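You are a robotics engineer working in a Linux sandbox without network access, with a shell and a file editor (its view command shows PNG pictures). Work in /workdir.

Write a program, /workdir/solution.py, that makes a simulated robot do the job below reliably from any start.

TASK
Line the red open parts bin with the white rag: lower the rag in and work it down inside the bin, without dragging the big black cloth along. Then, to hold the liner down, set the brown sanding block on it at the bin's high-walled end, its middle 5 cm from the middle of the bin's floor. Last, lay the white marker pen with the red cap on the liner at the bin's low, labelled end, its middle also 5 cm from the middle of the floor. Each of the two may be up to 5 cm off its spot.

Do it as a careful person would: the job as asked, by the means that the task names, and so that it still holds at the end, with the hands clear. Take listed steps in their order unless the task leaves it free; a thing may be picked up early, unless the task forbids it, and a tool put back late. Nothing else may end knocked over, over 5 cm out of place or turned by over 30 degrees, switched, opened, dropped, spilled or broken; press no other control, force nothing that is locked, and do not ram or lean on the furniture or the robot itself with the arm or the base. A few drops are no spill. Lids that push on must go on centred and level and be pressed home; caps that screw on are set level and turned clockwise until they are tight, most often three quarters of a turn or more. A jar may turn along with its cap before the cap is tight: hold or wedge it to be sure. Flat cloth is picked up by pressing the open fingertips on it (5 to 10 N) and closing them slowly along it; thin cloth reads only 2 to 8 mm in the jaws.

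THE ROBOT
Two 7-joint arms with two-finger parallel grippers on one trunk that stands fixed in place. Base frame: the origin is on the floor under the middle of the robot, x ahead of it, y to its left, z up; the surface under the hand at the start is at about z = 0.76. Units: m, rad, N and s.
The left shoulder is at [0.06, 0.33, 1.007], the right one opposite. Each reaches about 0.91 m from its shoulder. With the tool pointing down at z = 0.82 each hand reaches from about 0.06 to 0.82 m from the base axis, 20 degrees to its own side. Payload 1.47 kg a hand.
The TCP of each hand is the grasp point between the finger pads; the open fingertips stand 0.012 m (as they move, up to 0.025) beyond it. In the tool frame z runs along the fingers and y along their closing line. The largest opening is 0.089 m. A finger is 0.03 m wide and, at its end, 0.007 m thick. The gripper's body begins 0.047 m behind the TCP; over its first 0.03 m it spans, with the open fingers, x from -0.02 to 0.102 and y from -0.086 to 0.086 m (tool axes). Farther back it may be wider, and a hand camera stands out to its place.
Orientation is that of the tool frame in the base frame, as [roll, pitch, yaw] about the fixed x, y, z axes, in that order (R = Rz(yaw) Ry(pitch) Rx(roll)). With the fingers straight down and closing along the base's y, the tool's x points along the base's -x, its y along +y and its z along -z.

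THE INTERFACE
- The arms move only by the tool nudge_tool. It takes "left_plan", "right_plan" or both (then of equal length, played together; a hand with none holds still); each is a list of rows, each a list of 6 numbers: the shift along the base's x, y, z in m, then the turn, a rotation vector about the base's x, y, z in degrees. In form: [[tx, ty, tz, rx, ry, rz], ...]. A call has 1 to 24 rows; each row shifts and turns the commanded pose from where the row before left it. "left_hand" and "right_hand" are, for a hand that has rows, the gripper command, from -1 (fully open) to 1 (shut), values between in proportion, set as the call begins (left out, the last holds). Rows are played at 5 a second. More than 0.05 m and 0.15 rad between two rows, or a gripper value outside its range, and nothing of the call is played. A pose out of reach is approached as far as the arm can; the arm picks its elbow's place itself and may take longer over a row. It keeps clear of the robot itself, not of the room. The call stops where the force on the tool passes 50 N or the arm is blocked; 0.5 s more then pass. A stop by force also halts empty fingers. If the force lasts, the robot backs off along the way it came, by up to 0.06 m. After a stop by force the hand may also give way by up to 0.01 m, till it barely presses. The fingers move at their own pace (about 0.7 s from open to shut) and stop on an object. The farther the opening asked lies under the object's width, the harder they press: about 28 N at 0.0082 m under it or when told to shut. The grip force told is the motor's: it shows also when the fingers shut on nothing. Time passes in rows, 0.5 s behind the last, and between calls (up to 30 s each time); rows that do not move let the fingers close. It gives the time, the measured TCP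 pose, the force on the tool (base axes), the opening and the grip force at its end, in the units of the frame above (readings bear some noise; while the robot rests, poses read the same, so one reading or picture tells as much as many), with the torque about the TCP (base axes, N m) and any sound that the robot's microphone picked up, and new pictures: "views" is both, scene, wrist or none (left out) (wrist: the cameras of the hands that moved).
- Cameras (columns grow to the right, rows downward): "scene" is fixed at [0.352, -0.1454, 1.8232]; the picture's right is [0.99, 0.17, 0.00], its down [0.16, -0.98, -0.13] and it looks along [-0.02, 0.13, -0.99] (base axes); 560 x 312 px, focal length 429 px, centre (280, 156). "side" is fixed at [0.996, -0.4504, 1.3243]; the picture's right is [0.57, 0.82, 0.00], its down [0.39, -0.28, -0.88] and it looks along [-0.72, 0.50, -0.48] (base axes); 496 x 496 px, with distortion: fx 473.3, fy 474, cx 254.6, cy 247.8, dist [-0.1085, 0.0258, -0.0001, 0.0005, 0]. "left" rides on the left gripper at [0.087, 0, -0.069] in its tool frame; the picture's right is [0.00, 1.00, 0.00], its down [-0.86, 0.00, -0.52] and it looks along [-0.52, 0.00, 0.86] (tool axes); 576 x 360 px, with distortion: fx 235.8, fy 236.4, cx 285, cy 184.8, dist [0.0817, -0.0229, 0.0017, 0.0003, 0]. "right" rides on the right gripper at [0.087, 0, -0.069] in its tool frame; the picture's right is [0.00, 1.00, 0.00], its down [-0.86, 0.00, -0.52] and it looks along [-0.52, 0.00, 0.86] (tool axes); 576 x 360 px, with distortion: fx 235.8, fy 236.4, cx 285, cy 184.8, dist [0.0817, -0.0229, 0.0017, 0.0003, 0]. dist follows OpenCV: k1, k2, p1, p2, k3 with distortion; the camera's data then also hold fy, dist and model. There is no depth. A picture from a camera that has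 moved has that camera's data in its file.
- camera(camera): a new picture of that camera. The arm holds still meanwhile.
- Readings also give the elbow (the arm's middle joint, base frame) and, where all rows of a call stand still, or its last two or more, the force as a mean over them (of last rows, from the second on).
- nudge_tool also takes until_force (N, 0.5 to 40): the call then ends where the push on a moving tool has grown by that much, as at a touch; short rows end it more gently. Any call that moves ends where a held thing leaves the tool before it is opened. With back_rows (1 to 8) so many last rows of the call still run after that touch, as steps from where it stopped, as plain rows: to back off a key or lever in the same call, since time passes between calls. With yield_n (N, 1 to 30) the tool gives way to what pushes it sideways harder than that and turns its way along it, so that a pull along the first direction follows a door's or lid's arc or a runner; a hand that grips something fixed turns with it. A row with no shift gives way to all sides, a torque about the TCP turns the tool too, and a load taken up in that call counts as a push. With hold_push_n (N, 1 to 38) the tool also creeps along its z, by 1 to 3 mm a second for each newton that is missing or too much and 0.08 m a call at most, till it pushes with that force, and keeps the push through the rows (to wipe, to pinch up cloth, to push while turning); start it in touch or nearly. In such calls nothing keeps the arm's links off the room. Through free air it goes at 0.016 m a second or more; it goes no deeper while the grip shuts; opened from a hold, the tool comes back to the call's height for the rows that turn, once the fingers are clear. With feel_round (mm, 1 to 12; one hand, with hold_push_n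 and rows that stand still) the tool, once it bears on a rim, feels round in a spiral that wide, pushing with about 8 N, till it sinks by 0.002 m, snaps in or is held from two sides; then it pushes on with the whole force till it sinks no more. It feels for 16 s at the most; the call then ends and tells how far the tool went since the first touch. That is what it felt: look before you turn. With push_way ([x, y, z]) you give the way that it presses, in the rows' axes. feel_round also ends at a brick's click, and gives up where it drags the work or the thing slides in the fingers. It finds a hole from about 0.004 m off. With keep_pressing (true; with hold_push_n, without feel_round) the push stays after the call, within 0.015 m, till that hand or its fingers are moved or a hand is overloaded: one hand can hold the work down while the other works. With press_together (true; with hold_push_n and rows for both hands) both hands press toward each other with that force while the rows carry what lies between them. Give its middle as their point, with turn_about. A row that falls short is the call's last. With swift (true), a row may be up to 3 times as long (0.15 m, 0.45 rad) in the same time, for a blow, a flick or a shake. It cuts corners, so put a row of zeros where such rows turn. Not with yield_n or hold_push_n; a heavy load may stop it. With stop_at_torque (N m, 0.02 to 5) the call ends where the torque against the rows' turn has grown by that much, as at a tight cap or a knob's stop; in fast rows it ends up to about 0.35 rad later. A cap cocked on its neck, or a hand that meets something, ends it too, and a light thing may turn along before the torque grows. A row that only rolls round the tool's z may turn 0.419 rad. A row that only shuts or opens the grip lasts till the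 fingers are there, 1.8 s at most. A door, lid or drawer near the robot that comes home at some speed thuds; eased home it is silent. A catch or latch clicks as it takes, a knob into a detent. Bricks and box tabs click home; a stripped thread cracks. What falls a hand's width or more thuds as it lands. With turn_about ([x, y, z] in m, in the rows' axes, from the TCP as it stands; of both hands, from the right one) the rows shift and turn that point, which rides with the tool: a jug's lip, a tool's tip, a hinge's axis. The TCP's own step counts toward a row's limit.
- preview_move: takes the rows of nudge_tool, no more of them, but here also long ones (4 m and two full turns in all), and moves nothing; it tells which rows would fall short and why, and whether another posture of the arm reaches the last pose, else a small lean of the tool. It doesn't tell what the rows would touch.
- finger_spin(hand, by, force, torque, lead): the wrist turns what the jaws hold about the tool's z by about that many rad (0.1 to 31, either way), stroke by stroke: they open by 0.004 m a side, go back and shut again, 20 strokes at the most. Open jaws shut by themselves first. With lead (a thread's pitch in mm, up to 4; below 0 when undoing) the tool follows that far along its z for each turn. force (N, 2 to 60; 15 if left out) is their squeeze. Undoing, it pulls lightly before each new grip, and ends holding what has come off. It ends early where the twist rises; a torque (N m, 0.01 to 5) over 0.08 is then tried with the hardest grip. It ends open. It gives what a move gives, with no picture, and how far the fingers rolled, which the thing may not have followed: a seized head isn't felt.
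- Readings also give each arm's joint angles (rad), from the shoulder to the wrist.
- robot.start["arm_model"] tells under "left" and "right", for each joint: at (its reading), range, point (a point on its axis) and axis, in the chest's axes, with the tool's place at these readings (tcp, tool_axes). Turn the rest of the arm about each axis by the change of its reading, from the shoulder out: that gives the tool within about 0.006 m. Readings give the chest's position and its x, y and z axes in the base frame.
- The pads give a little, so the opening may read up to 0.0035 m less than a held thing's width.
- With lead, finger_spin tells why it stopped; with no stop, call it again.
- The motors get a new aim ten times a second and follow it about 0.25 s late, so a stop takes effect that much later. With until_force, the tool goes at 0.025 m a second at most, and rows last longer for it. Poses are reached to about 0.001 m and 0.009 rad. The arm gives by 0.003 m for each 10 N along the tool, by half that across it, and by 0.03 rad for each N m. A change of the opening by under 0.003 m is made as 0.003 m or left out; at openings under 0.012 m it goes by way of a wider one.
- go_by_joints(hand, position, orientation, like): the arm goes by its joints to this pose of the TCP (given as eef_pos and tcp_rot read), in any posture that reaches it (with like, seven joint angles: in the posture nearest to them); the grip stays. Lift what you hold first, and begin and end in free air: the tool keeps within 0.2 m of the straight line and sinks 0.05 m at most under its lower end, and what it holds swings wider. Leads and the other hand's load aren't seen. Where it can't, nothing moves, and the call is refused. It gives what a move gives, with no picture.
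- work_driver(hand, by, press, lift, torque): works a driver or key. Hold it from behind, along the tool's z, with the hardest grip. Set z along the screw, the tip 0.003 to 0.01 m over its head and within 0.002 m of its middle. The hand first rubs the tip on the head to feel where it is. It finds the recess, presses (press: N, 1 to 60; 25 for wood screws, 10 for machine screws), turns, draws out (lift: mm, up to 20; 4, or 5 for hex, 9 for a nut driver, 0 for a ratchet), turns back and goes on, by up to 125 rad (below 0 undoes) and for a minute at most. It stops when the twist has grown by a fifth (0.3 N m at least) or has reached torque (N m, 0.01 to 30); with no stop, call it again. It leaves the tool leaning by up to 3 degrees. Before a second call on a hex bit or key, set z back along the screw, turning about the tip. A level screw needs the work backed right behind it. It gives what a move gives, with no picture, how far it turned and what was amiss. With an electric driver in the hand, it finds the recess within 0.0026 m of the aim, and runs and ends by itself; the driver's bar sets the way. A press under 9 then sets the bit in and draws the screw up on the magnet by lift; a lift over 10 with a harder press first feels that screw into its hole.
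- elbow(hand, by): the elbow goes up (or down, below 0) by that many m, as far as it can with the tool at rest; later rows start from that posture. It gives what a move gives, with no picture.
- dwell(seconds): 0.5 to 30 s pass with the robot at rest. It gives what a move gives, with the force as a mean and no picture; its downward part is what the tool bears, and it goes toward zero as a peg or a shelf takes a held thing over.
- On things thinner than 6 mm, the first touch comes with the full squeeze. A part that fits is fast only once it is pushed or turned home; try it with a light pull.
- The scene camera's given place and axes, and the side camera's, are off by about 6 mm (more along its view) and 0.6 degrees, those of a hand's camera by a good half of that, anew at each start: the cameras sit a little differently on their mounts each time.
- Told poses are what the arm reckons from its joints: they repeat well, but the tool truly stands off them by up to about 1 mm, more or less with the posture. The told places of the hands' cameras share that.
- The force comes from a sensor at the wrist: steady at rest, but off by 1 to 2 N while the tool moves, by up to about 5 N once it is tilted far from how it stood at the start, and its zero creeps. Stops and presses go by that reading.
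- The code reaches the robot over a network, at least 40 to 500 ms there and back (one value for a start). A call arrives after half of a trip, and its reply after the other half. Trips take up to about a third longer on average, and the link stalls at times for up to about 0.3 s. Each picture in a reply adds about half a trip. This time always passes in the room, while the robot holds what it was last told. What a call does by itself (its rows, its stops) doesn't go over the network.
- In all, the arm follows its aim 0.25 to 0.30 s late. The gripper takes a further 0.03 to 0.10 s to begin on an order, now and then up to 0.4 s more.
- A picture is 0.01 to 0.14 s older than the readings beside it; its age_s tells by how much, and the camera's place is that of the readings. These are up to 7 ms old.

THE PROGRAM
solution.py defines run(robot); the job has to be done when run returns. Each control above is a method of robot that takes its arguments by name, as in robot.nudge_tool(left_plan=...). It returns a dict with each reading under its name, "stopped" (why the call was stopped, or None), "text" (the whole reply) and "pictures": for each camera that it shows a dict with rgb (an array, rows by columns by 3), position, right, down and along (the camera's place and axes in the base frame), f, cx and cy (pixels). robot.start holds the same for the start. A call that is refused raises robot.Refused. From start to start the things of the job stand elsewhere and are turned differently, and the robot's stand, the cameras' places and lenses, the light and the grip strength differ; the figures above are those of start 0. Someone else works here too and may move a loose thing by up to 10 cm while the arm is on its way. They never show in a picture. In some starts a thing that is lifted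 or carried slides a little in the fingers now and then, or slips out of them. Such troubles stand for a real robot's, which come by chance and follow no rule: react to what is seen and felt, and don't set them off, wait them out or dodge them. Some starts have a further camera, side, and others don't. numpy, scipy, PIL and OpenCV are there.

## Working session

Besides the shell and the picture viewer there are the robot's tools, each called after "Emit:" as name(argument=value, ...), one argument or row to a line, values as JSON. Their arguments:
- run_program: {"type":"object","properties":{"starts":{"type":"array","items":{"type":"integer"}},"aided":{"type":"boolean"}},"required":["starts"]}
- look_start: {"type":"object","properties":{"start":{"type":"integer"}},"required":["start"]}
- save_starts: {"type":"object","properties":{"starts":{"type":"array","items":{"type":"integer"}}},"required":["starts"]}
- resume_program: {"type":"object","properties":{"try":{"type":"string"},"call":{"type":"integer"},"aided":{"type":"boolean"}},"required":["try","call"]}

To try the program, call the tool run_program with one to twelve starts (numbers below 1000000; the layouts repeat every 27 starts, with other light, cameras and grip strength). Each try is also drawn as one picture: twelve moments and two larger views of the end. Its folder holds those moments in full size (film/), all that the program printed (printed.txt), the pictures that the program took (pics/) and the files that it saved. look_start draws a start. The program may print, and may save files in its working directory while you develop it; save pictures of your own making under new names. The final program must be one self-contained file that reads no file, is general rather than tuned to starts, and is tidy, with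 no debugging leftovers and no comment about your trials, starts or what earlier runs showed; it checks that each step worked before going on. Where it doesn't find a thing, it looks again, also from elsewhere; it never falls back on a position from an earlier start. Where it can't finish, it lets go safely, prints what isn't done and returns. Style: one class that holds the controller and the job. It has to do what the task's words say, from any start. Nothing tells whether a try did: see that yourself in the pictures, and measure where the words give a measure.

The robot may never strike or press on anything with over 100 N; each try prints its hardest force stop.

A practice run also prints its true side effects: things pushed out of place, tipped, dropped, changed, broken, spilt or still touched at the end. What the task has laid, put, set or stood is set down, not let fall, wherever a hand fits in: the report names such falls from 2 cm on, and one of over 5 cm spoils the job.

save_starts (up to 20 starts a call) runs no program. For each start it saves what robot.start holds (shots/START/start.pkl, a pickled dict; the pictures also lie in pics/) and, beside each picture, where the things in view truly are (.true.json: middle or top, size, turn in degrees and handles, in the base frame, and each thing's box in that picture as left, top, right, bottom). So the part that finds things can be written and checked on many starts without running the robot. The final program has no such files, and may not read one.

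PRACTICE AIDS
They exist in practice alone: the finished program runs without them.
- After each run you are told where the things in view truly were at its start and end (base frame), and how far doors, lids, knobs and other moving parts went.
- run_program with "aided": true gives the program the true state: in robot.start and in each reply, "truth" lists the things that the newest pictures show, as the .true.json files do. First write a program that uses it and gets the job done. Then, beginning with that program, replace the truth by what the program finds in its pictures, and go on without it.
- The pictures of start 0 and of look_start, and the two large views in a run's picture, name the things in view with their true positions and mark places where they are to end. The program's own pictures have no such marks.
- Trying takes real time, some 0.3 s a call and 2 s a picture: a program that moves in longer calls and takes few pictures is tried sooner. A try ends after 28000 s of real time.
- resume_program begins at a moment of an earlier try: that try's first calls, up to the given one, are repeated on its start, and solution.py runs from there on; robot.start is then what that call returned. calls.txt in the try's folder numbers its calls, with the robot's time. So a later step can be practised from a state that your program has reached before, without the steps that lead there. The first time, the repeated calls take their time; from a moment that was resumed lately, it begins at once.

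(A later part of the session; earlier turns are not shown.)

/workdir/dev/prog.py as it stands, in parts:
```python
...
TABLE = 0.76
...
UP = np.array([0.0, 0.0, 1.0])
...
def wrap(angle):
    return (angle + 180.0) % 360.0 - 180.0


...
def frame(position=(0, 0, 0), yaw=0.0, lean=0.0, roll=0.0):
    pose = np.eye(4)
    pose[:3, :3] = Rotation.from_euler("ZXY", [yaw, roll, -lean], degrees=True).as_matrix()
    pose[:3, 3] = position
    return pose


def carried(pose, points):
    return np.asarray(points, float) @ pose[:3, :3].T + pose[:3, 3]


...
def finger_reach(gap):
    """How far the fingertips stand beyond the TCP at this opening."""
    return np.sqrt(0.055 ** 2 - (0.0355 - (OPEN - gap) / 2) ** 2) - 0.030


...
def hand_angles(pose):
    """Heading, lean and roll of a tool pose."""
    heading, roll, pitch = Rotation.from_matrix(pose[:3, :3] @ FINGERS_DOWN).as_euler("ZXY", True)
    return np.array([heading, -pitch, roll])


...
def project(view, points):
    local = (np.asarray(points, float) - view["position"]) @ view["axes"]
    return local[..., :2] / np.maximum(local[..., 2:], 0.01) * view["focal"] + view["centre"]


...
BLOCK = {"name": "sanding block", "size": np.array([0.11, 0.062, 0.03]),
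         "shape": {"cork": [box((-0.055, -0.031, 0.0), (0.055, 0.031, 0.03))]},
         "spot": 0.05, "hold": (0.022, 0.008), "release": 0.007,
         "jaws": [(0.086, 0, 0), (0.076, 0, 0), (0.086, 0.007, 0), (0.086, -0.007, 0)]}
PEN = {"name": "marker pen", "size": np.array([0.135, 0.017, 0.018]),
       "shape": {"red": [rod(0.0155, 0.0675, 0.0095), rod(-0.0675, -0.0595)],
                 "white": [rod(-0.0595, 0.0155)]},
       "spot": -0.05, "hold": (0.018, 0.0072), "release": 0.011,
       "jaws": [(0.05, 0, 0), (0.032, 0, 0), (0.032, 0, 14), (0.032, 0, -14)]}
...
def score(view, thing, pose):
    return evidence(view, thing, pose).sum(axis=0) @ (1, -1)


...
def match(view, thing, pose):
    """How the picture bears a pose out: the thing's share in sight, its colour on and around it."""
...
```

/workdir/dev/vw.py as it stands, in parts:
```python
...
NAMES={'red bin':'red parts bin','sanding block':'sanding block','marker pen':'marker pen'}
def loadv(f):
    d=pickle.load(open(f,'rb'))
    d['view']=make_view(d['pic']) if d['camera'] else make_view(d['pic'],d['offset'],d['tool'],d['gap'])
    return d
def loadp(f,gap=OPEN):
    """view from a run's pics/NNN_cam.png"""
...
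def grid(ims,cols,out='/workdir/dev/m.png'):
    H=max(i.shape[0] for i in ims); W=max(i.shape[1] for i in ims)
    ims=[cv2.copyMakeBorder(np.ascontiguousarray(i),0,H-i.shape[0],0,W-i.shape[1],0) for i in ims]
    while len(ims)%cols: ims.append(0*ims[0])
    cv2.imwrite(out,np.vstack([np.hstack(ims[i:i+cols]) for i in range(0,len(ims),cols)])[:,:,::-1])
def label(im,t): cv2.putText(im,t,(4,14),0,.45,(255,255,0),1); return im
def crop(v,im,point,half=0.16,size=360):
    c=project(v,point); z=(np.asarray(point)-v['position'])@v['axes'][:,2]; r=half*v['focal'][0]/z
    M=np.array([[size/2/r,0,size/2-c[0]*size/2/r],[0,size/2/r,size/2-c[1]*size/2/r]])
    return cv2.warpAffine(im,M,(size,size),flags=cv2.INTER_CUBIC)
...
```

```bash
cd /workdir; cat > dev/t_held.py <<'E'
import sys; sys.path.insert(0,'/workdir/dev')
from vw import *
import time
def settle5(view, thing, pose, moves):
    best = score(view, thing, pose)
    for size in (16, 8, 4, 2, 1):
        steps = [frame(step[:3], *step[3:]) for step in size * np.vstack([moves, -moves])]
        improved = True
        while improved:
            improved = False
            for step in steps:
                value = score(view, thing, pose @ step)
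                if value > best:
                    best, pose, improved = value, pose @ step, True
    return pose
M=np.array([(5,0,0,0,0),(0,5,0,0,0),(0,0,5,0,0),(0,0,0,0,5),(5,0,-5,0,0),(5,0,5,0,0),(0,0,-4,0,5),(3,0,-3,0,5),(5,0,0,0,5),(5,0,-5,0,5),(0,0,0,5,0)])*(1e-4,1e-4,1e-4,.1,.1)
for f in sorted(sum([glob.glob(g) for g in sys.argv[1:]],[])):
    d=loadv(f); v=d['view']
    if d['camera']: continue
    for th in (BLOCK,PEN):
        if abs(d['gap']-th['size'][1])<.004 and NAMES[th['name']] in d['fresh']:
            t=d['truth'][NAMES[th['name']]]; T=d['tool']
            if np.linalg.norm(T[:3,3]-t['centre'])>.08: continue
            hd=hand_angles(T)[0]; end=0 if abs(wrap(t['yaw']-hd))<90 or th is BLOCK else 180
            N=frame(carried(T,finger_reach(th['size'][1])*UP),hd)@frame((-th['hold'][0],0,-th['hold'][1]),end)
            v={**v,'seen':np.ones_like(v['seen'])}
            t0=time.time(); P=settle5(v,th,N,M); c=th['size'][2]/2*UP
            R=frame(yaw=hd)[:3,:3]
            tr=(t['centre']-carried(N,c))@R*1000; es=(carried(P,c)-carried(N,c))@R*1000
            pitch=np.degrees(np.arcsin(P[2,0]))*(1 if end==0 else -1)
            print(f[5:],th['name'][:6],'z',round(T[2,3],2),'true',np.round(tr),t['tilt'],'est',np.round(es),round(pitch),'err',np.round(es-tr),np.round(match(v,th,P),2),round(time.time()-t0,1))
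E
python3 dev/t_held.py 'runs/019_start[128]/view*.pkl' 'runs/020_start11/view*.pkl' 'runs/017_start1[1-4]/view*.pkl' 2>&1 | cut -c1-170 | head -120
```

```text
017_start11/view021.pkl sandin z 0.79 true [-5.  1. -5.] 0 est [ -7.   1. -14.] 1 err [-1.  0. -9.] [0.79 0.89 0.02] 0.0
017_start11/view024.pkl sandin z 0.95 true [-5.  1. -5.] 1 est [ -7.   0. -15.] 2 err [-1. -1. -9.] [0.79 0.95 0.02] 0.0
017_start11/view048.pkl marker z 0.79 true [-2. -1. -4.] 0 est [-1. -1. -6.] -15 err [ 1.  0. -1.] [0.65 0.6  0.  ] 0.1
017_start11/view051.pkl marker z 0.95 true [-2. -2. -6.] 2 est [12. -1. 18.] -3 err [15.  1. 25.] [0.65 0.51 0.  ] 0.1
017_start12/view021.pkl sandin z 0.79 true [-3.  1. -4.] 0 est [-5.  0. -8.] 2 err [-2. -1. -4.] [0.7  0.95 0.01] 0.0
017_start12/view024.pkl sandin z 0.95 true [-3.  0. -4.] 1 est [-5. -0. -8.] 2 err [-2. -0. -5.] [0.7  0.94 0.01] 0.0
017_start12/view046.pkl marker z 0.79 true [-4. -1. -4.] 0 est [-3.  0. -9.] -14 err [ 1.  2. -5.] [0.65 0.63 0.  ] 0.1
017_start12/view049.pkl marker z 0.95 true [-4. -1. -8.] 2 est [10.  0. 13.] -5 err [13.  1. 21.] [0.65 0.59 0.  ] 0.1
017_start13/view021.pkl sandin z 0.79 true [-7. -0. -5.] 0 est [ -6.   0. -14.] 1 err [ 1.  0. -9.] [0.75 0.94 0.01] 0.0
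017_start13/view024.pkl sandin z 0.95 true [-7. -1. -5.] 1 est [ -6.   0. -15.] 2 err [  1.   1. -10.] [0.77 0.95 0.01] 0.0
017_start13/view059.pkl marker z 0.79 true [ 1. -0. -5.] 38 est [-1. -2. -2.] -14 err [-2. -1.  3.] [0.65 0.73 0.  ] 0.1
017_start13/view062.pkl marker z 0.95 true [ 1. -1. -5.] 38 est [12. -0. 21.] -2 err [11.  1. 25.] [0.65 0.56 0.  ] 0.1
017_start14/view021.pkl sandin z 0.79 true [-4.  0. -3.] 0 est [ -7.  -1. -13.] 2 err [ -3.  -1. -10.] [0.72 0.92 0.02] 0.1
017_start14/view024.pkl sandin z 0.95 true [-4.  0. -3.] 0 est [ -6.  -1. -13.] 2 err [ -2.  -2. -11.] [0.73 0.95 0.02] 0.0
017_start14/view050.pkl marker z 0.79 true [-3. -2. -4.] 2 est [-3. -1. -7.] -13 err [ 1.  1. -3.] [0.64 0.73 0.  ] 0.1
017_start14/view053.pkl marker z 0.95 true [-4. -1. -4.] 2 est [10. -2. 17.] -2 err [15. -1. 20.] [0.65 0.51 0.  ] 0.1
019_start1/view021.pkl sandin z 0.79 true [-0.  1. -0.] 0 est [ -3.  -2. -20.] 16 err [ -3.  -3. -20.] [1.   0.98 0.08] 0.1
019_start1/view034.pkl sandin z 0.79 true [21. -0. -1.] 180 est [21. -2. -8.] 2 err [ 0. -2. -8.] [1.   0.96 0.01] 0.0
019_start1/view044.pkl sandin z 0.79 true [-4.  1. -3.] 180 est [ -6.  -2. -13.] 1 err [ -2.  -2. -10.] [0.77 0.93 0.02] 0.0
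019_start1/view055.pkl sandin z 0.79 true [21. -0. -0.] 180 est [20. -2. -9.] 2 err [-1. -2. -9.] [1.   0.97 0.01] 0.0
019_start1/view060.pkl sandin z 0.82 true [21.  0.  0.] 180 est [ 21.  -2. -11.] 0 err [ -1.  -2. -11.] [1.   0.97 0.03] 0.0
019_start1/view071.pkl sandin z 0.79 true [-5. -0. -5.] 180 est [ -7.  -2. -15.] 1 err [ -2.  -2. -10.] [0.77 0.94 0.01] 0.0
019_start1/view083.pkl sandin z 0.79 true [1. 0. 0.] 0 est [ -2.  -2. -13.] 3 err [ -2.  -2. -13.] [0.85 0.95 0.02] 0.0
019_start1/view098.pkl sandin z 0.79 true [-4.  0. -5.] 0 est [ -7.  -2. -17.] 2 err [ -3.  -2. -12.] [0.82 0.95 0.02] 0.0
019_start1/view109.pkl sandin z 0.79 true [ 0. -0. -0.] 0 est [ -3.  -3. -19.] 15 err [ -3.  -3. -19.] [1.   0.99 0.08] 0.1
019_start1/view114.pkl sandin z 0.82 true [ 0. -0.  0.] 0 est [ -3.  -4. -19.] 15 err [ -3.  -3. -19.] [1.   0.98 0.08] 0.0
019_start1/view125.pkl sandin z 0.79 true [21. -0.  0.] 0 est [ 21.  -2. -10.] 0 err [ -0.  -2. -10.] [1.   0.99 0.01] 0.0
019_start1/view130.pkl sandin z 0.82 true [21.  0.  0.] 0 est [ 20.  -1. -10.] 0 err [ -1.  -2. -10.] [1.   0.98 0.  ] 0.0
019_start1/view141.pkl sandin z 0.79 true [ 1. -1. -0.] 0 est [ -1.  -2. -18.] 16 err [ -3.  -1. -18.] [1.   0.98 0.07] 0.1
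019_start1/view146.pkl sandin z 0.82 true [ 1. -1. -0.] 0 est [ -1.  -2. -12.] 1 err [ -2.  -1. -12.] [0.8  0.95 0.01] 0.1
019_start1/view157.pkl sandin z 0.79 true [-3. -0. -4.] 0 est [ -6.  -2. -16.] 1 err [ -3.  -2. -12.] [0.8  0.95 0.01] 0.0
019_start1/view162.pkl sandin z 0.83 true [-3.  0. -4.] 0 est [ -6.  -2. -16.] 1 err [ -3.  -2. -12.] [0.8  0.95 0.01] 0.0
019_start1/view173.pkl sandin z 0.79 true [21. -0. -0.] 0 est [ 20.  -2. -10.] 0 err [ -0.  -2. -10.] [1.   0.98 0.01] 0.1
019_start1/view193.pkl marker z 0.79 true [3. 1. 1.] 0 est [ 2. -1.  4.] -10 err [-1. -2.  3.] [0.71 0.58 0.  ] 0.1
019_start1/view198.pkl marker z 0.83 true [ 2.  2. -3.] 3 est [ 2. -1. -3.] -9 err [-1. -2.  0.] [0.72 0.63 0.  ] 0.1
019_start1/view209.pkl marker z 0.79 true [17.  1. -1.] 0 est [ 25.  -0. -15.] -20 err [  7.  -1. -14.] [1.   0.64 0.03] 0.0
019_start1/view214.pkl marker z 0.83 true [17.  1. -1.] 1 est [ 22.  -0. -14.] -15 err [  4.  -1. -13.] [1.   0.66 0.02] 0.1
019_start1/view225.pkl marker z 0.79 true [-4.  2. -4.] 0 est [-4. -0. -3.] -14 err [-1. -2.  1.] [0.7  0.58 0.  ] 0.1
019_start1/view237.pkl marker z 0.79 true [17.  1. -1.] 18 est [ 21.   0. -16.] -16 err [  4.  -1. -14.] [1.   0.66 0.03] 0.1
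019_start1/view242.pkl marker z 0.83 true [17.  2. -2.] 17 est [ 20.  -0. -12.] -10 err [  3.  -2. -10.] [1.   0.68 0.02] 0.1
019_start1/view253.pkl marker z 0.79 true [-2.  1. -4.] 18 est [-2. -0. -3.] -10 err [-0. -1.  1.] [0.71 0.59 0.  ] 0.0
019_start1/view258.pkl marker z 0.83 true [-2.  1. -4.] 18 est [-3. -1. -2.] -13 err [-0. -2.  2.] [0.71 0.59 0.  ] 0.1
019_start1/view269.pkl marker z 0.79 true [2. 1. 1.] 18 est [1. 0. 1.] -10 err [-1. -1.  0.] [0.71 0.61 0.01] 0.1
019_start1/view281.pkl marker z 0.79 true [-3.  1. -4.] 18 est [-5.  0. -4.] -13 err [-2. -1.  0.] [0.71 0.62 0.  ] 0.1
019_start1/view292.pkl marker z 0.79 true [ 3.  1. -1.] 18 est [ 2. -1. -1.] -9 err [-1. -2.  0.] [0.71 0.64 0.  ] 0.1
019_start1/view297.pkl marker z 0.83 true [ 3.  1. -1.] 18 est [ 2. -0.  0.] -10 err [-1. -2.  1.] [0.71 0.61 0.  ] 0.1
019_start1/view308.pkl marker z 0.79 true [17.  1.  1.] 18 est [ 25.  -0. -14.] -22 err [  8.  -2. -15.] [1.   0.62 0.02] 0.1
019_start1/view313.pkl marker z 0.83 true [17.  2.  1.] 18 est [ 24.   0. -15.] -22 err [  7.  -2. -16.] [1.   0.62 0.02] 0.1
019_start1/view324.pkl marker z 0.79 true [2. 1. 2.] 18 est [ 3. -0.  4.] -8 err [ 0. -2.  2.] [0.71 0.61 0.  ] 0.1
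019_start1/view335.pkl marker z 0.79 true [-3.  1. -5.] 54 est [-3. -0. -3.] -18 err [-0. -1.  2.] [0.7  0.58 0.01] 0.1
019_start1/view346.pkl marker z 0.79 true [19.  1. -1.] 53 est [20. -0. -8.] -7 err [ 2. -1. -8.] [1.   0.68 0.01] 0.1
019_start1/view351.pkl marker z 0.83 true [18.  1. -2.] 54 est [19. -0. -9.] -5 err [ 2. -1. -7.] [1.   0.69 0.01] 0.1
019_start2/view021.pkl sandin z 0.79 true [ 1.  0. -0.] 0 est [ -3.   1. -24.] 14 err [ -5.   0. -23.] [1.   0.95 0.09] 0.0
019_start2/view026.pkl sandin z 0.82 true [ 1. -0. -1.] 0 est [ -2.  -0. -24.] 14 err [ -3.   0. -23.] [1.   0.94 0.08] 0.0
019_start2/view037.pkl sandin z 0.79 true [22.  0. -0.] 0 est [ 21.   0. -13.] 0 err [ -1.   0. -13.] [1.   0.93 0.01] 0.1
019_start2/view042.pkl sandin z 0.82 true [22. -0. -0.] 0 est [ 21.   0. -13.] 0 err [ -1.   1. -13.] [1.   0.93 0.01] 0.0
019_start2/view053.pkl sandin z 0.79 true [-4.  0. -4.] 0 est [ -6.   1. -19.] 0 err [ -2.   1. -15.] [0.78 0.86 0.02] 0.0
019_start2/view098.pkl marker z 0.79 true [ 4. -1. -1.] 0 est [ 4. -1.  0.] -11 err [0. 0. 2.] [0.64 0.63 0.  ] 0.1
019_start2/view103.pkl marker z 0.83 true [ 4. -1. -2.] 1 est [ 3.  0. -1.] -12 err [-1.  1.  1.] [0.65 0.67 0.03] 0.1
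019_start2/view125.pkl marker z 0.8 true [-3. -1. -5.] 0 est [-3.  0. -6.] -11 err [-0.  1. -2.] [0.65 0.72 0.  ] 0.0
019_start2/view130.pkl marker z 0.83 true [-3. -2. -4.] 0 est [-3. -1. -7.] -13 err [-0.  1. -3.] [0.63 0.7  0.03] 0.0
019_start2/view141.pkl marker z 0.79 true [19. -1. -0.] 0 est [20.  1. -2.] -6 err [ 1.  2. -2.] [0.98 0.63 0.01] 0.0
019_start2/view146.pkl marker z 0.83 true [18. -1.  0.] 1 est [18.  0.  1.] -3 err [-0.  1.  1.] [0.97 0.62 0.02] 0.0
019_start2/view157.pkl marker z 0.79 true [-1. -2. -4.] 0 est [-2.  0. -2.] -10 err [-1.  2.  3.] [0.62 0.68 0.  ] 0.0
019_start2/view162.pkl marker z 0.83 true [-1. -1. -5.] 2 est [-1. -0. -5.] -13 err [-0.  1. -1.] [0.64 0.7  0.03] 0.0
019_start2/view173.pkl marker z 0.79 true [ 4. -1. -1.] 4 est [ 3.  0. -4.] -13 err [-1.  1. -4.] [0.68 0.6  0.  ] 0.1
019_start2/view178.pkl marker z 0.83 true [ 3. -2. -0.] 4 est [ 3. -1. -0.] -12 err [0. 1. 0.] [0.64 0.64 0.03] 0.1
019_start2/view189.pkl marker z 0.79 true [-2. -2. -4.] 0 est [-3. -0. -7.] -12 err [-1.  2. -3.] [0.65 0.68 0.  ] 0.0
019_start2/view194.pkl marker z 0.83 true [-2. -1. -4.] 0 est [-3. -1. -6.] -13 err [-1.  1. -2.] [0.62 0.69 0.03] 0.1
019_start2/view205.pkl marker z 0.79 true [ 3. -2. -1.] 2 est [ 4.  0. -1.] -12 err [1. 2. 1.] [0.64 0.59 0.  ] 0.0
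019_start2/view210.pkl marker z 0.83 true [ 4. -2. -4.] 1 est [ 4. -1.  1.] -13 err [0. 1. 5.] [0.62 0.61 0.02] 0.0
019_start2/view221.pkl marker z 0.79 true [18. -2. -1.] 0 est [18.  0. -1.] -4 err [ 0.  2. -0.] [0.94 0.57 0.  ] 0.0
019_start2/view226.pkl marker z 0.83 true [17. -2. -5.] 9 est [19.  0. -5.] -14 err [1. 2. 0.] [0.93 0.62 0.03] 0.0
019_start2/view237.pkl marker z 0.79 true [ 4. -1. -1.] 3 est [3. 1. 4.] -9 err [-0.  2.  5.] [0.62 0.58 0.  ] 0.0
019_start2/view247.pkl marker z 0.79 true [-1. -1. -3.] 54 est [ -4.   0. -11.] -12 err [-3.  1. -8.] [0.68 0.68 0.  ] 0.0
019_start2/view252.pkl marker z 0.83 true [-1. -1. -3.] 54 est [-2. -0. -5.] -12 err [-1.  0. -2.] [0.63 0.67 0.02] 0.0
019_start2/view263.pkl marker z 0.79 true [18. -1. -0.] 54 est [19.  0. -1.] -7 err [ 1.  2. -1.] [0.93 0.57 0.  ] 0.0
019_start2/view268.pkl marker z 0.83 true [18. -2. -1.] 54 est [19.  1. -1.] -6 err [ 1.  2. -1.] [0.93 0.58 0.01] 0.0
019_start8/view021.pkl sandin z 0.79 true [-2.  1.  0.] 0 est [ -2.  -1. -12.] 2 err [ -1.  -2. -12.] [0.75 0.94 0.01] 0.0
019_start8/view026.pkl sandin z 0.82 true [-2.  1. -0.] 0 est [ -3.  -1. -22.] 17 err [ -2.  -3. -22.] [1.   0.99 0.1 ] 0.0
019_start8/view037.pkl sandin z 0.79 true [18.  1. -0.] 0 est [ 20.  -1. -13.] 3 err [  2.  -2. -13.] [1.   0.98 0.02] 0.0
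019_start8/view042.pkl sandin z 0.82 true [18.  1. -7.] 1 est [ 19.  -1. -17.] 1 err [  1.  -2. -10.] [1.   0.98 0.01] 0.0
019_start8/view053.pkl sandin z 0.79 true [-6.  1. -3.] 0 est [ -6.  -1. -15.] -1 err [ -1.  -1. -12.] [0.72 0.94 0.02] 0.0
019_start8/view065.pkl sandin z 0.79 true [20. -0. -1.] 180 est [ 22.  -1. -12.] 3 err [  2.  -1. -11.] [1.   0.94 0.03] 0.0
019_start8/view077.pkl sandin z 0.79 true [-6.  1. -5.] 180 est [ -6.  -1. -15.] 0 err [  0.  -2. -10.] [0.73 0.91 0.02] 0.0
019_start8/view082.pkl sandin z 0.83 true [-5.  1. -7.] 176 est [ -5.  -1. -18.] 4 err [  0.  -2. -11.] [0.81 0.93 0.02] 0.0
019_start8/view093.pkl sandin z 0.79 true [-1.  1.  0.] 180 est [ -2.  -2. -21.] 17 err [ -1.  -3. -21.] [1.   0.97 0.09] 0.0
019_start8/view098.pkl sandin z 0.82 true [-1.  0.  0.] 180 est [ -2.  -4. -21.] 16 err [ -1.  -4. -21.] [1.   0.97 0.09] 0.0
019_start8/view109.pkl sandin z 0.79 true [-8.  1. -4.] 180 est [ -7.  -1. -15.] 0 err [  0.  -2. -10.] [0.71 0.93 0.02] 0.0
019_start8/view120.pkl sandin z 0.79 true [-2.  1. -0.] 180 est [ -2.  -2. -21.] 18 err [ -1.  -3. -20.] [1.   0.96 0.08] 0.0
019_start8/view130.pkl sandin z 0.79 true [19.  1. -0.] 180 est [ 20.  -1. -13.] 4 err [  1.  -2. -12.] [1.   0.95 0.04] 0.0
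019_start8/view135.pkl sandin z 0.82 true [19.  1. -3.] 179 est [ 19.  -1. -12.] 5 err [ 1. -2. -9.] [1.   0.96 0.01] 0.0
019_start8/view146.pkl sandin z 0.79 true [-1.  1.  0.] 180 est [ -2.  -2. -21.] 18 err [ -1.  -4. -21.] [1.   0.97 0.08] 0.0
019_start8/view151.pkl sandin z 0.82 true [-1.  1.  0.] 179 est [ -2.  -2. -21.] 18 err [ -1.  -3. -21.] [1.   0.97 0.09] 0.0
019_start8/view162.pkl sandin z 0.79 true [-7.  1. -5.] 180 est [ -7.  -0. -16.] 2 err [ -1.  -1. -11.] [0.77 0.93 0.02] 0.0
019_start8/view173.pkl sandin z 0.79 true [20.  1. -1.] 180 est [ 19.  -1. -10.] 6 err [-0. -2. -9.] [1.   0.96 0.02] 0.0
019_start8/view178.pkl sandin z 0.82 true [19.  0. -2.] 180 est [ 19.  -1. -11.] 7 err [-0. -1. -9.] [1.   0.95 0.01] 0.1
019_start8/view199.pkl marker z 0.79 true [ 1.  0. -2.] 0 est [ 3. -2. -4.] -18 err [ 3. -2. -2.] [0.65 0.53 0.02] 0.1
019_start8/view204.pkl marker z 0.83 true [  0.  -0. -36.] 0 est [ 3. -2. -4.] -18 err [ 3. -2. 32.] [0.64 0.57 0.04] 0.1
019_start8/view215.pkl marker z 0.79 true [14.  0.  1.] 0 est [ 17.  -1. -11.] -7 err [  3.  -2. -12.] [1.   0.59 0.05] 0.1
019_start8/view220.pkl marker z 0.83 true [  1.  -0. -35.] 0 est [ 17.  -2. -10.] -8 err [17. -2. 25.] [1.   0.52 0.04] 0.1
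019_start8/view231.pkl marker z 0.79 true [-19.   2.  -4.] 0 est [ -3.  -2. -11.] -19 err [15. -4. -7.] [0.65 0.57 0.02] 0.1
019_start8/view236.pkl marker z 0.83 true [ -0.   0. -39.] 0 est [-4. -1. -8.] -16 err [-4. -2. 31.] [0.65 0.66 0.04] 0.1
019_start8/view247.pkl marker z 0.79 true [21.  1. -1.] 0 est [17. -2. -8.] -2 err [-4. -2. -8.] [1.   0.58 0.03] 0.1
019_start8/view260.pkl marker z 0.79 true [-54.  -7.  -2.] 0 est [-2. -1. -5.] -9 err [51.  6. -3.] [0.72 0.61 0.01] 0.1
019_start8/view271.pkl marker z 0.79 true [-60. -15.   1.] 0 est [ 3. -1. -3.] -9 err [63. 14. -4.] [0.72 0.58 0.01] 0.1
019_start8/view277.pkl marker z 0.83 true [  0.   0. -35.] 0 est [ 29.   0. -41.] -34 err [29. -0. -7.] [1.   0.41 0.12] 0.1
019_start8/view288.pkl marker z 0.79 true [-3. -0. -2.] 0 est [ 26.  -0. -36.] -37 err [ 30.   0. -34.] [1.   0.36 0.09] 0.1
019_start8/view306.pkl marker z 0.83 true [  0.   1. -36.] 0 est [ 1. -1. -7.] -18 err [ 0. -2. 30.] [0.65 0.59 0.02] 0.1
019_start8/view317.pkl marker z 0.79 true [17.  3.  1.] 0 est [17. -1. -8.] -4 err [ 1. -4. -9.] [1.   0.58 0.01] 0.1
019_start8/view322.pkl marker z 0.83 true [  1.  -0. -35.] 0 est [ 18.  -1. -11.] -9 err [18. -1. 24.] [1.   0.53 0.02] 0.1
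019_start8/view333.pkl marker z 0.79 true [-15.   1.  -1.] 0 est [ 2. -2. -6.] -19 err [17. -3. -5.] [0.64 0.59 0.02] 0.1
019_start8/view338.pkl marker z 0.83 true [ -0.   0. -35.] 0 est [ 2. -2. -7.] -20 err [ 3. -2. 28.] [0.65 0.52 0.03] 0.1
019_start8/view349.pkl marker z 0.79 true [-3.  1. -4.] 0 est [ -3.  -2. -11.] -17 err [ 0. -3. -7.] [0.68 0.61 0.02] 0.1
019_start8/view354.pkl marker z 0.83 true [  2.  -0. -39.] 0 est [-2. -1. -8.] -18 err [-4. -1. 31.] [0.63 0.55 0.02] 0.1
019_start8/view365.pkl marker z 0.79 true [21.  1.  1.] 0 est [ 15.  -2. -17.] -11 err [ -5.  -3. -18.] [1.   0.57 0.04] 0.1
019_start8/view370.pkl marker z 0.83 true [  0.   0. -36.] 0 est [ 18.  -2. -10.] -6 err [18. -2. 26.] [1.   0.59 0.01] 0.1
020_start11/view021.pkl sandin z 0.79 true [-1.  1. -0.] 0 est [-2. -0. -9.] 1 err [-1. -1. -9.] [0.77 0.9  0.01] 0.0
```

```bash
cd /workdir
cat > dev/binpics.py <<'E'
"""crops round the bin of all wrist pictures that show it from above: RUNDIR x y"""
import sys; sys.path.insert(0,'/workdir/dev')
from vw import *
ims=[]
for a in sys.argv[1:]:
    run,x,y=a.split(','); P=np.array([float(x),float(y),TABLE+.05])
    for f in sorted(glob.glob(f'runs/{run}/pics/*[tf]t.png')+glob.glob(f'runs/{run}/pics/*right.png'))[3:]:
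        v,T=loadp(f); c=project(v,P)
        if np.linalg.norm(v['position'][:2]-P[:2])<.16 and v['position'][2]>1.07 and int(os.path.basename(f)[:3])>30:
            ims.append(label(crop(v,v['rgb'].clip(0,255).astype(np.uint8),P,.17,280),run[4:]+' '+os.path.basename(f)[:5]))
grid(ims,6)
E
python3 dev/binpics.py 022_start100,.363,-.071 022_start102,.348,-.014 022_start104,.41,-.006
```

```text
(no output)
```

View /workdir/dev/m.png

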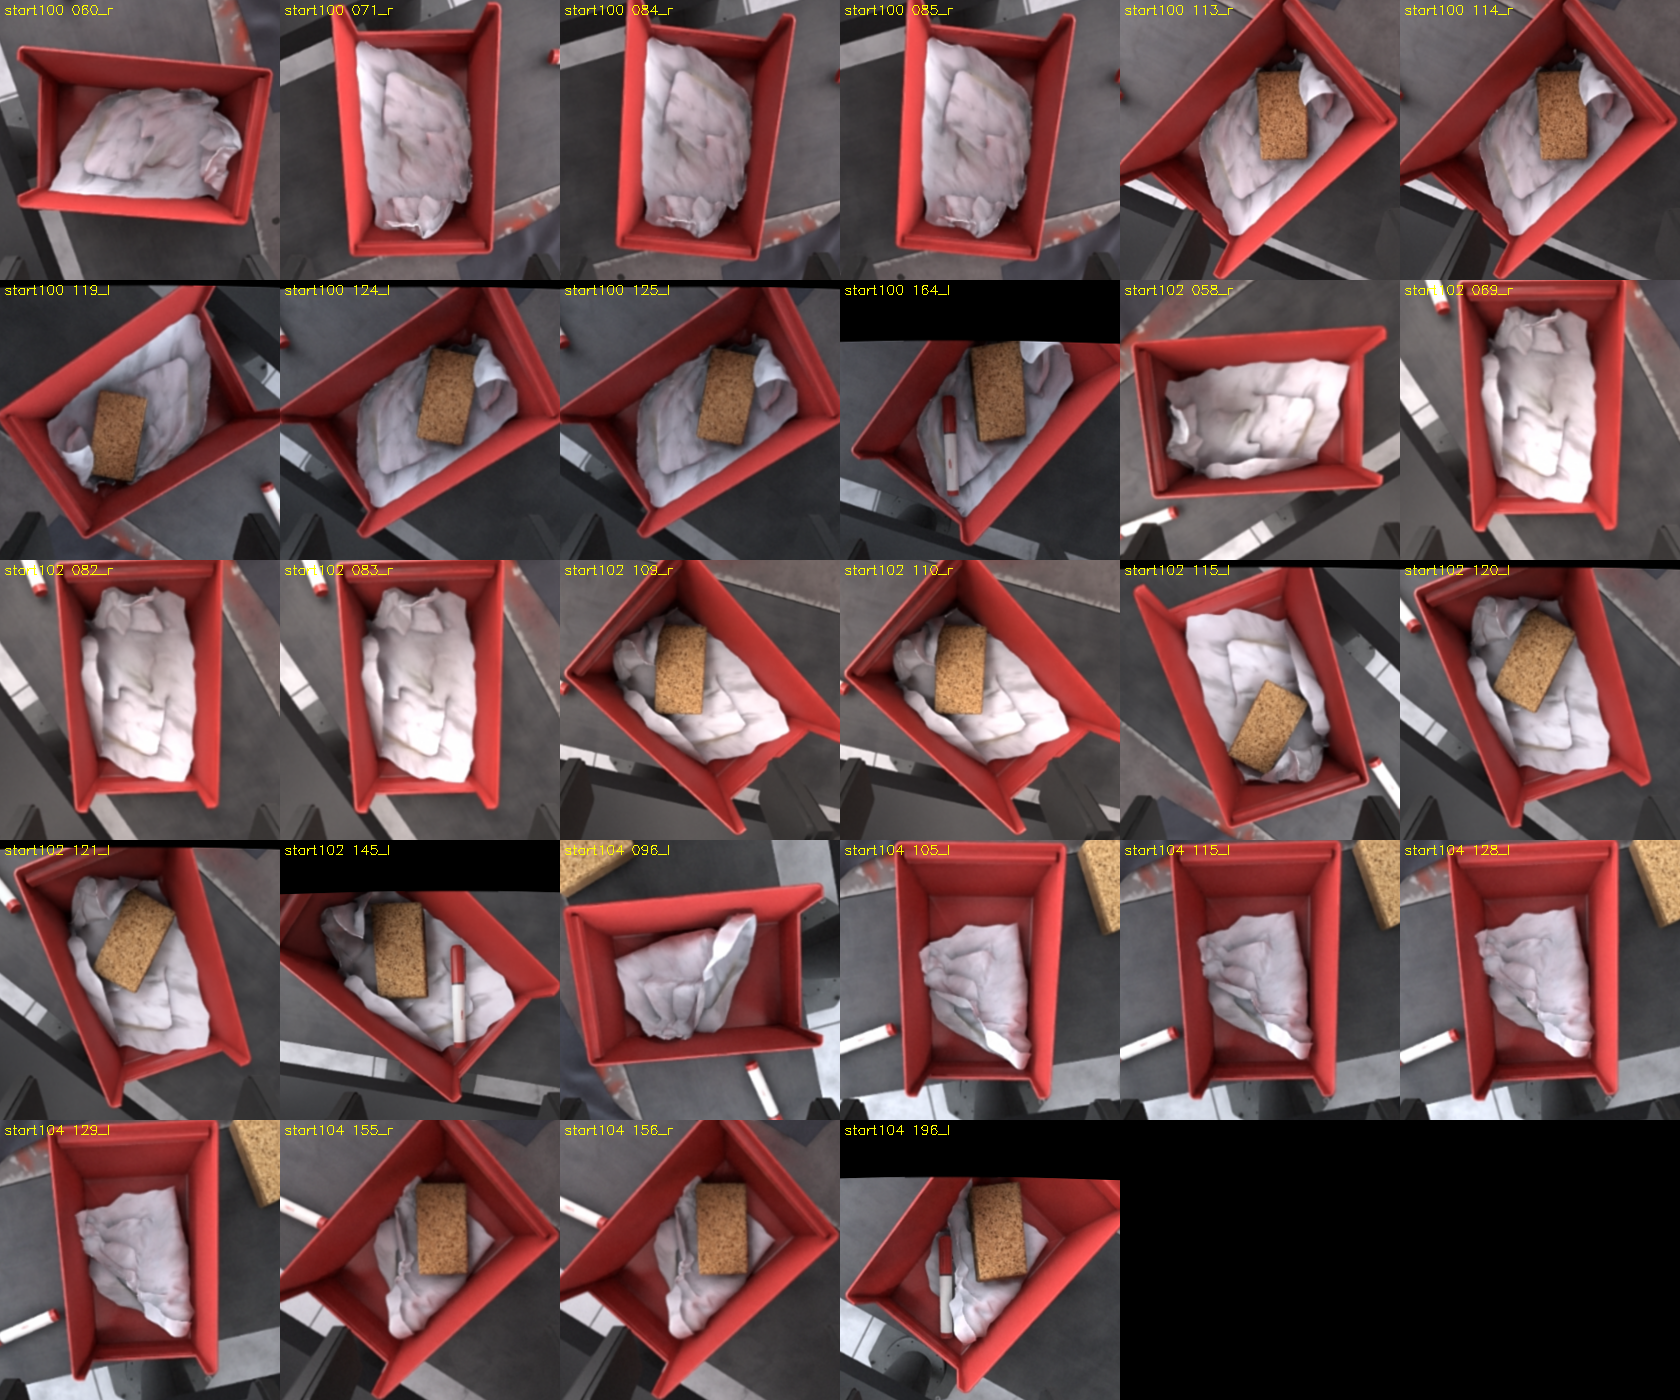

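```bash
cd /workdir; python3 - <<'E'
import sys; sys.path.insert(0,'/workdir/dev')
from vw import *
fs=sorted(glob.glob('runs/022_start104/pics/*.png'))
fs=[f for f in fs if 15<int(os.path.basename(f)[:3])<100]
grid([label(cv2.resize(cv2.imread(f)[:,:,::-1],(432,270)),os.path.basename(f)) for f in fs],4)
E
head -90 runs/022_start104/calls.txt | awk '{printf "%s:%s:%s ",$1,$2,substr($4,1,3)}'
```

```text
1:5.5:nud 2:7.7:nud 3:8.0:cam 4:8.7:pre 5:11.1:nud 6:11.4:cam 7:12.2:pre 8:14.4:nud 9:14.7:cam 10:15.8:pre 11:21.4:nud 12:22.6:nud 13:22.9:cam 14:24.0:cam 15:25.0:cam 16:25.4:cam 17:29.6:nud 18:29.9:pre 19:34.9:nud 20:35.2:cam 21:36.2:pre 22:41.9:nud 23:43.1:nud 24:43.3:cam 25:44.4:cam 26:45.6:pre 27:51.2:nud 28:54.5:nud 29:54.7:cam 30:55.1:pre 31:56.5:nud 32:56.8:cam 33:57.2:pre 34:62.8:nud 35:68.5:nud 36:71.8:nud 37:72.1:cam 38:72.5:pre 39:72.8:pre 40:73.0:pre 41:73.3:pre 42:73.6:pre 43:73.8:pre 44:74.1:cam 45:74.5:cam 46:75.0:pre 47:80.8:nud 48:84.0:nud 49:84.3:cam 50:84.8:pre 51:87.0:nud 52:94.7:nud 53:97.7:nud 54:100.3:nud 55:100.6:pre 56:102.7:nud 57:103.0:cam 58:103.4:pre 59:107.0:nud 60:114.6:nud 61:115.8:nud 62:118.2:nud 63:120.0:nud 64:123.2:nud 65:125.2:nud 66:129.1:nud 67:132.9:nud 68:133.2:cam 69:139.1:nud 70:142.6:nud 71:146.1:nud 72:147.5:nud 73:149.4:nud 74:149.7:pre 75:151.5:nud 76:151.8:cam 77:152.5:pre 78:155.9:nud 79:163.3:nud 80:165.5:nud 81:168.1:nud 82:168.3:pre 83:169.9:nud 84:170.2:cam 85:171.0:pre 86:173.0:nud 87:180.5:nud 88:182.3:nud 89:185.0:nud 90:185.2:pre 
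```

View /workdir/dev/m.png

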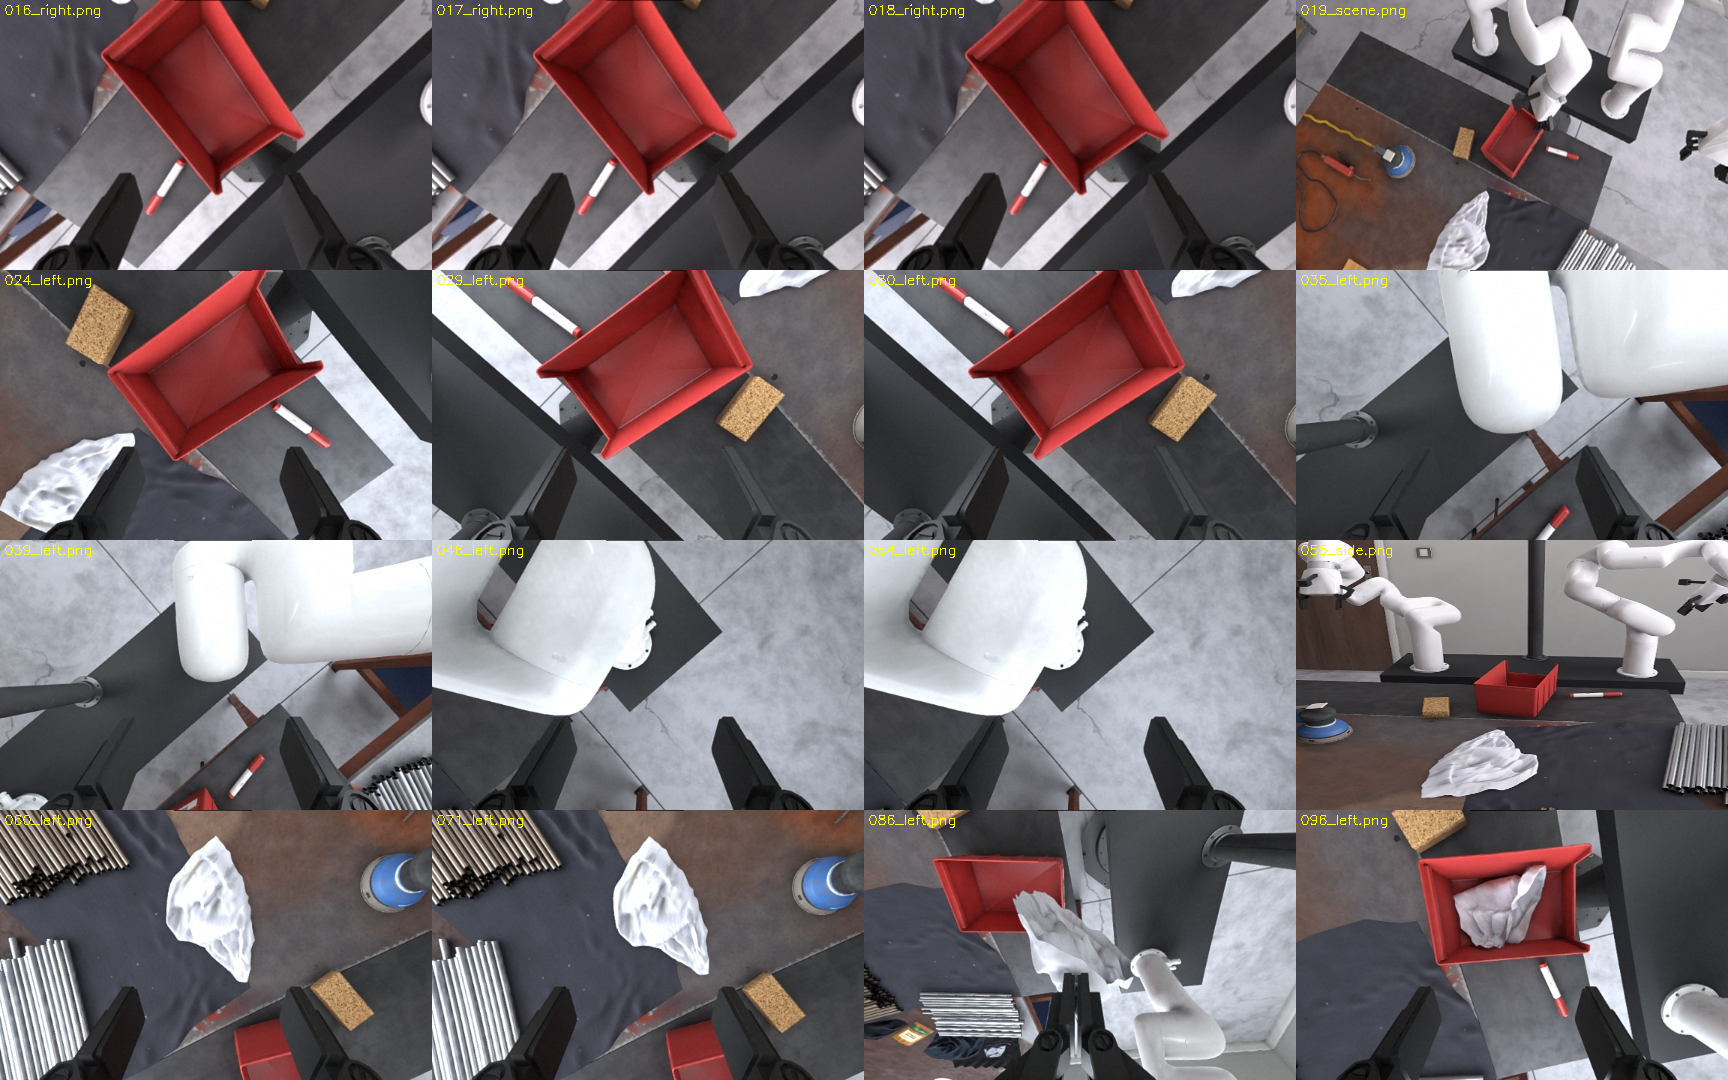

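```bash
cd /workdir; python3 - <<'E'
import sys; sys.path.insert(0,'/workdir/dev')
from vw import *
ims=[]
for r in sorted(glob.glob('runs/022*')+glob.glob('runs/016*')):
    fs=sorted(glob.glob(r+'/pics/*right.png')+glob.glob(r+'/pics/*left.png'))[2:]
    for i,f in enumerate(fs):
        v,T=loadp(f)
        if T[2,3]>1.17 and T[2,2]<-.9 and abs(hand_angles(T)[1])<15:
            for g in (fs[i-1],f,fs[i+1]):
                ims.append(label(cv2.resize(cv2.imread(g)[:,:,::-1],(320,200)),g[5:]))
            print(f,np.round(T[:3,3],3),np.round(hand_angles(T)))
grid(ims,6)
E
```

```text
runs/016_start2/pics/055_right.png [ 0.385 -0.088  1.193] [-18.   0.   0.]
runs/016_start6/pics/004_right.png [ 0.341 -0.194  1.172] [180.  -0.  -0.]
runs/016_start6/pics/063_right.png [ 0.622 -0.072  1.191] [-26.  -1.  17.]
runs/016_start6/pics/065_right.png [ 0.614 -0.069  1.19 ] [-15.  -0.  14.]
runs/016_start6/pics/068_right.png [ 0.612 -0.068  1.189] [-12.   0.  14.]
runs/016_start9/pics/077_right.png [0.351 0.15  1.193] [-0.  4.  7.]
runs/022_start100/pics/049_right.png [ 0.212 -0.036  1.193] [69. -0. -0.]
runs/022_start102/pics/004_right.png [ 0.368 -0.134  1.173] [180.  -0.  -0.]
runs/022_start102/pics/048_right.png [ 0.286 -0.154  1.195] [-31.  -0.   0.]
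runs/022_start103/pics/004_right.png [ 0.312 -0.238  1.193] [-180.   -0.    0.]
runs/022_start103/pics/049_right.png [ 0.315 -0.194  1.194] [-17.  -0.   0.]
runs/022_start104/pics/004_right.png [ 0.364 -0.146  1.194] [180.  -0.   0.]
runs/022_start104/pics/086_left.png [2.570e-01 1.000e-03 1.195e+00] [-100.   -0.   -0.]
runs/022_start105/pics/004_right.png [ 0.381 -0.092  1.187] [-180.   -0.   -0.]
runs/022_start105/pics/060_right.png [0.467 0.007 1.194] [48.  2.  0.]
```

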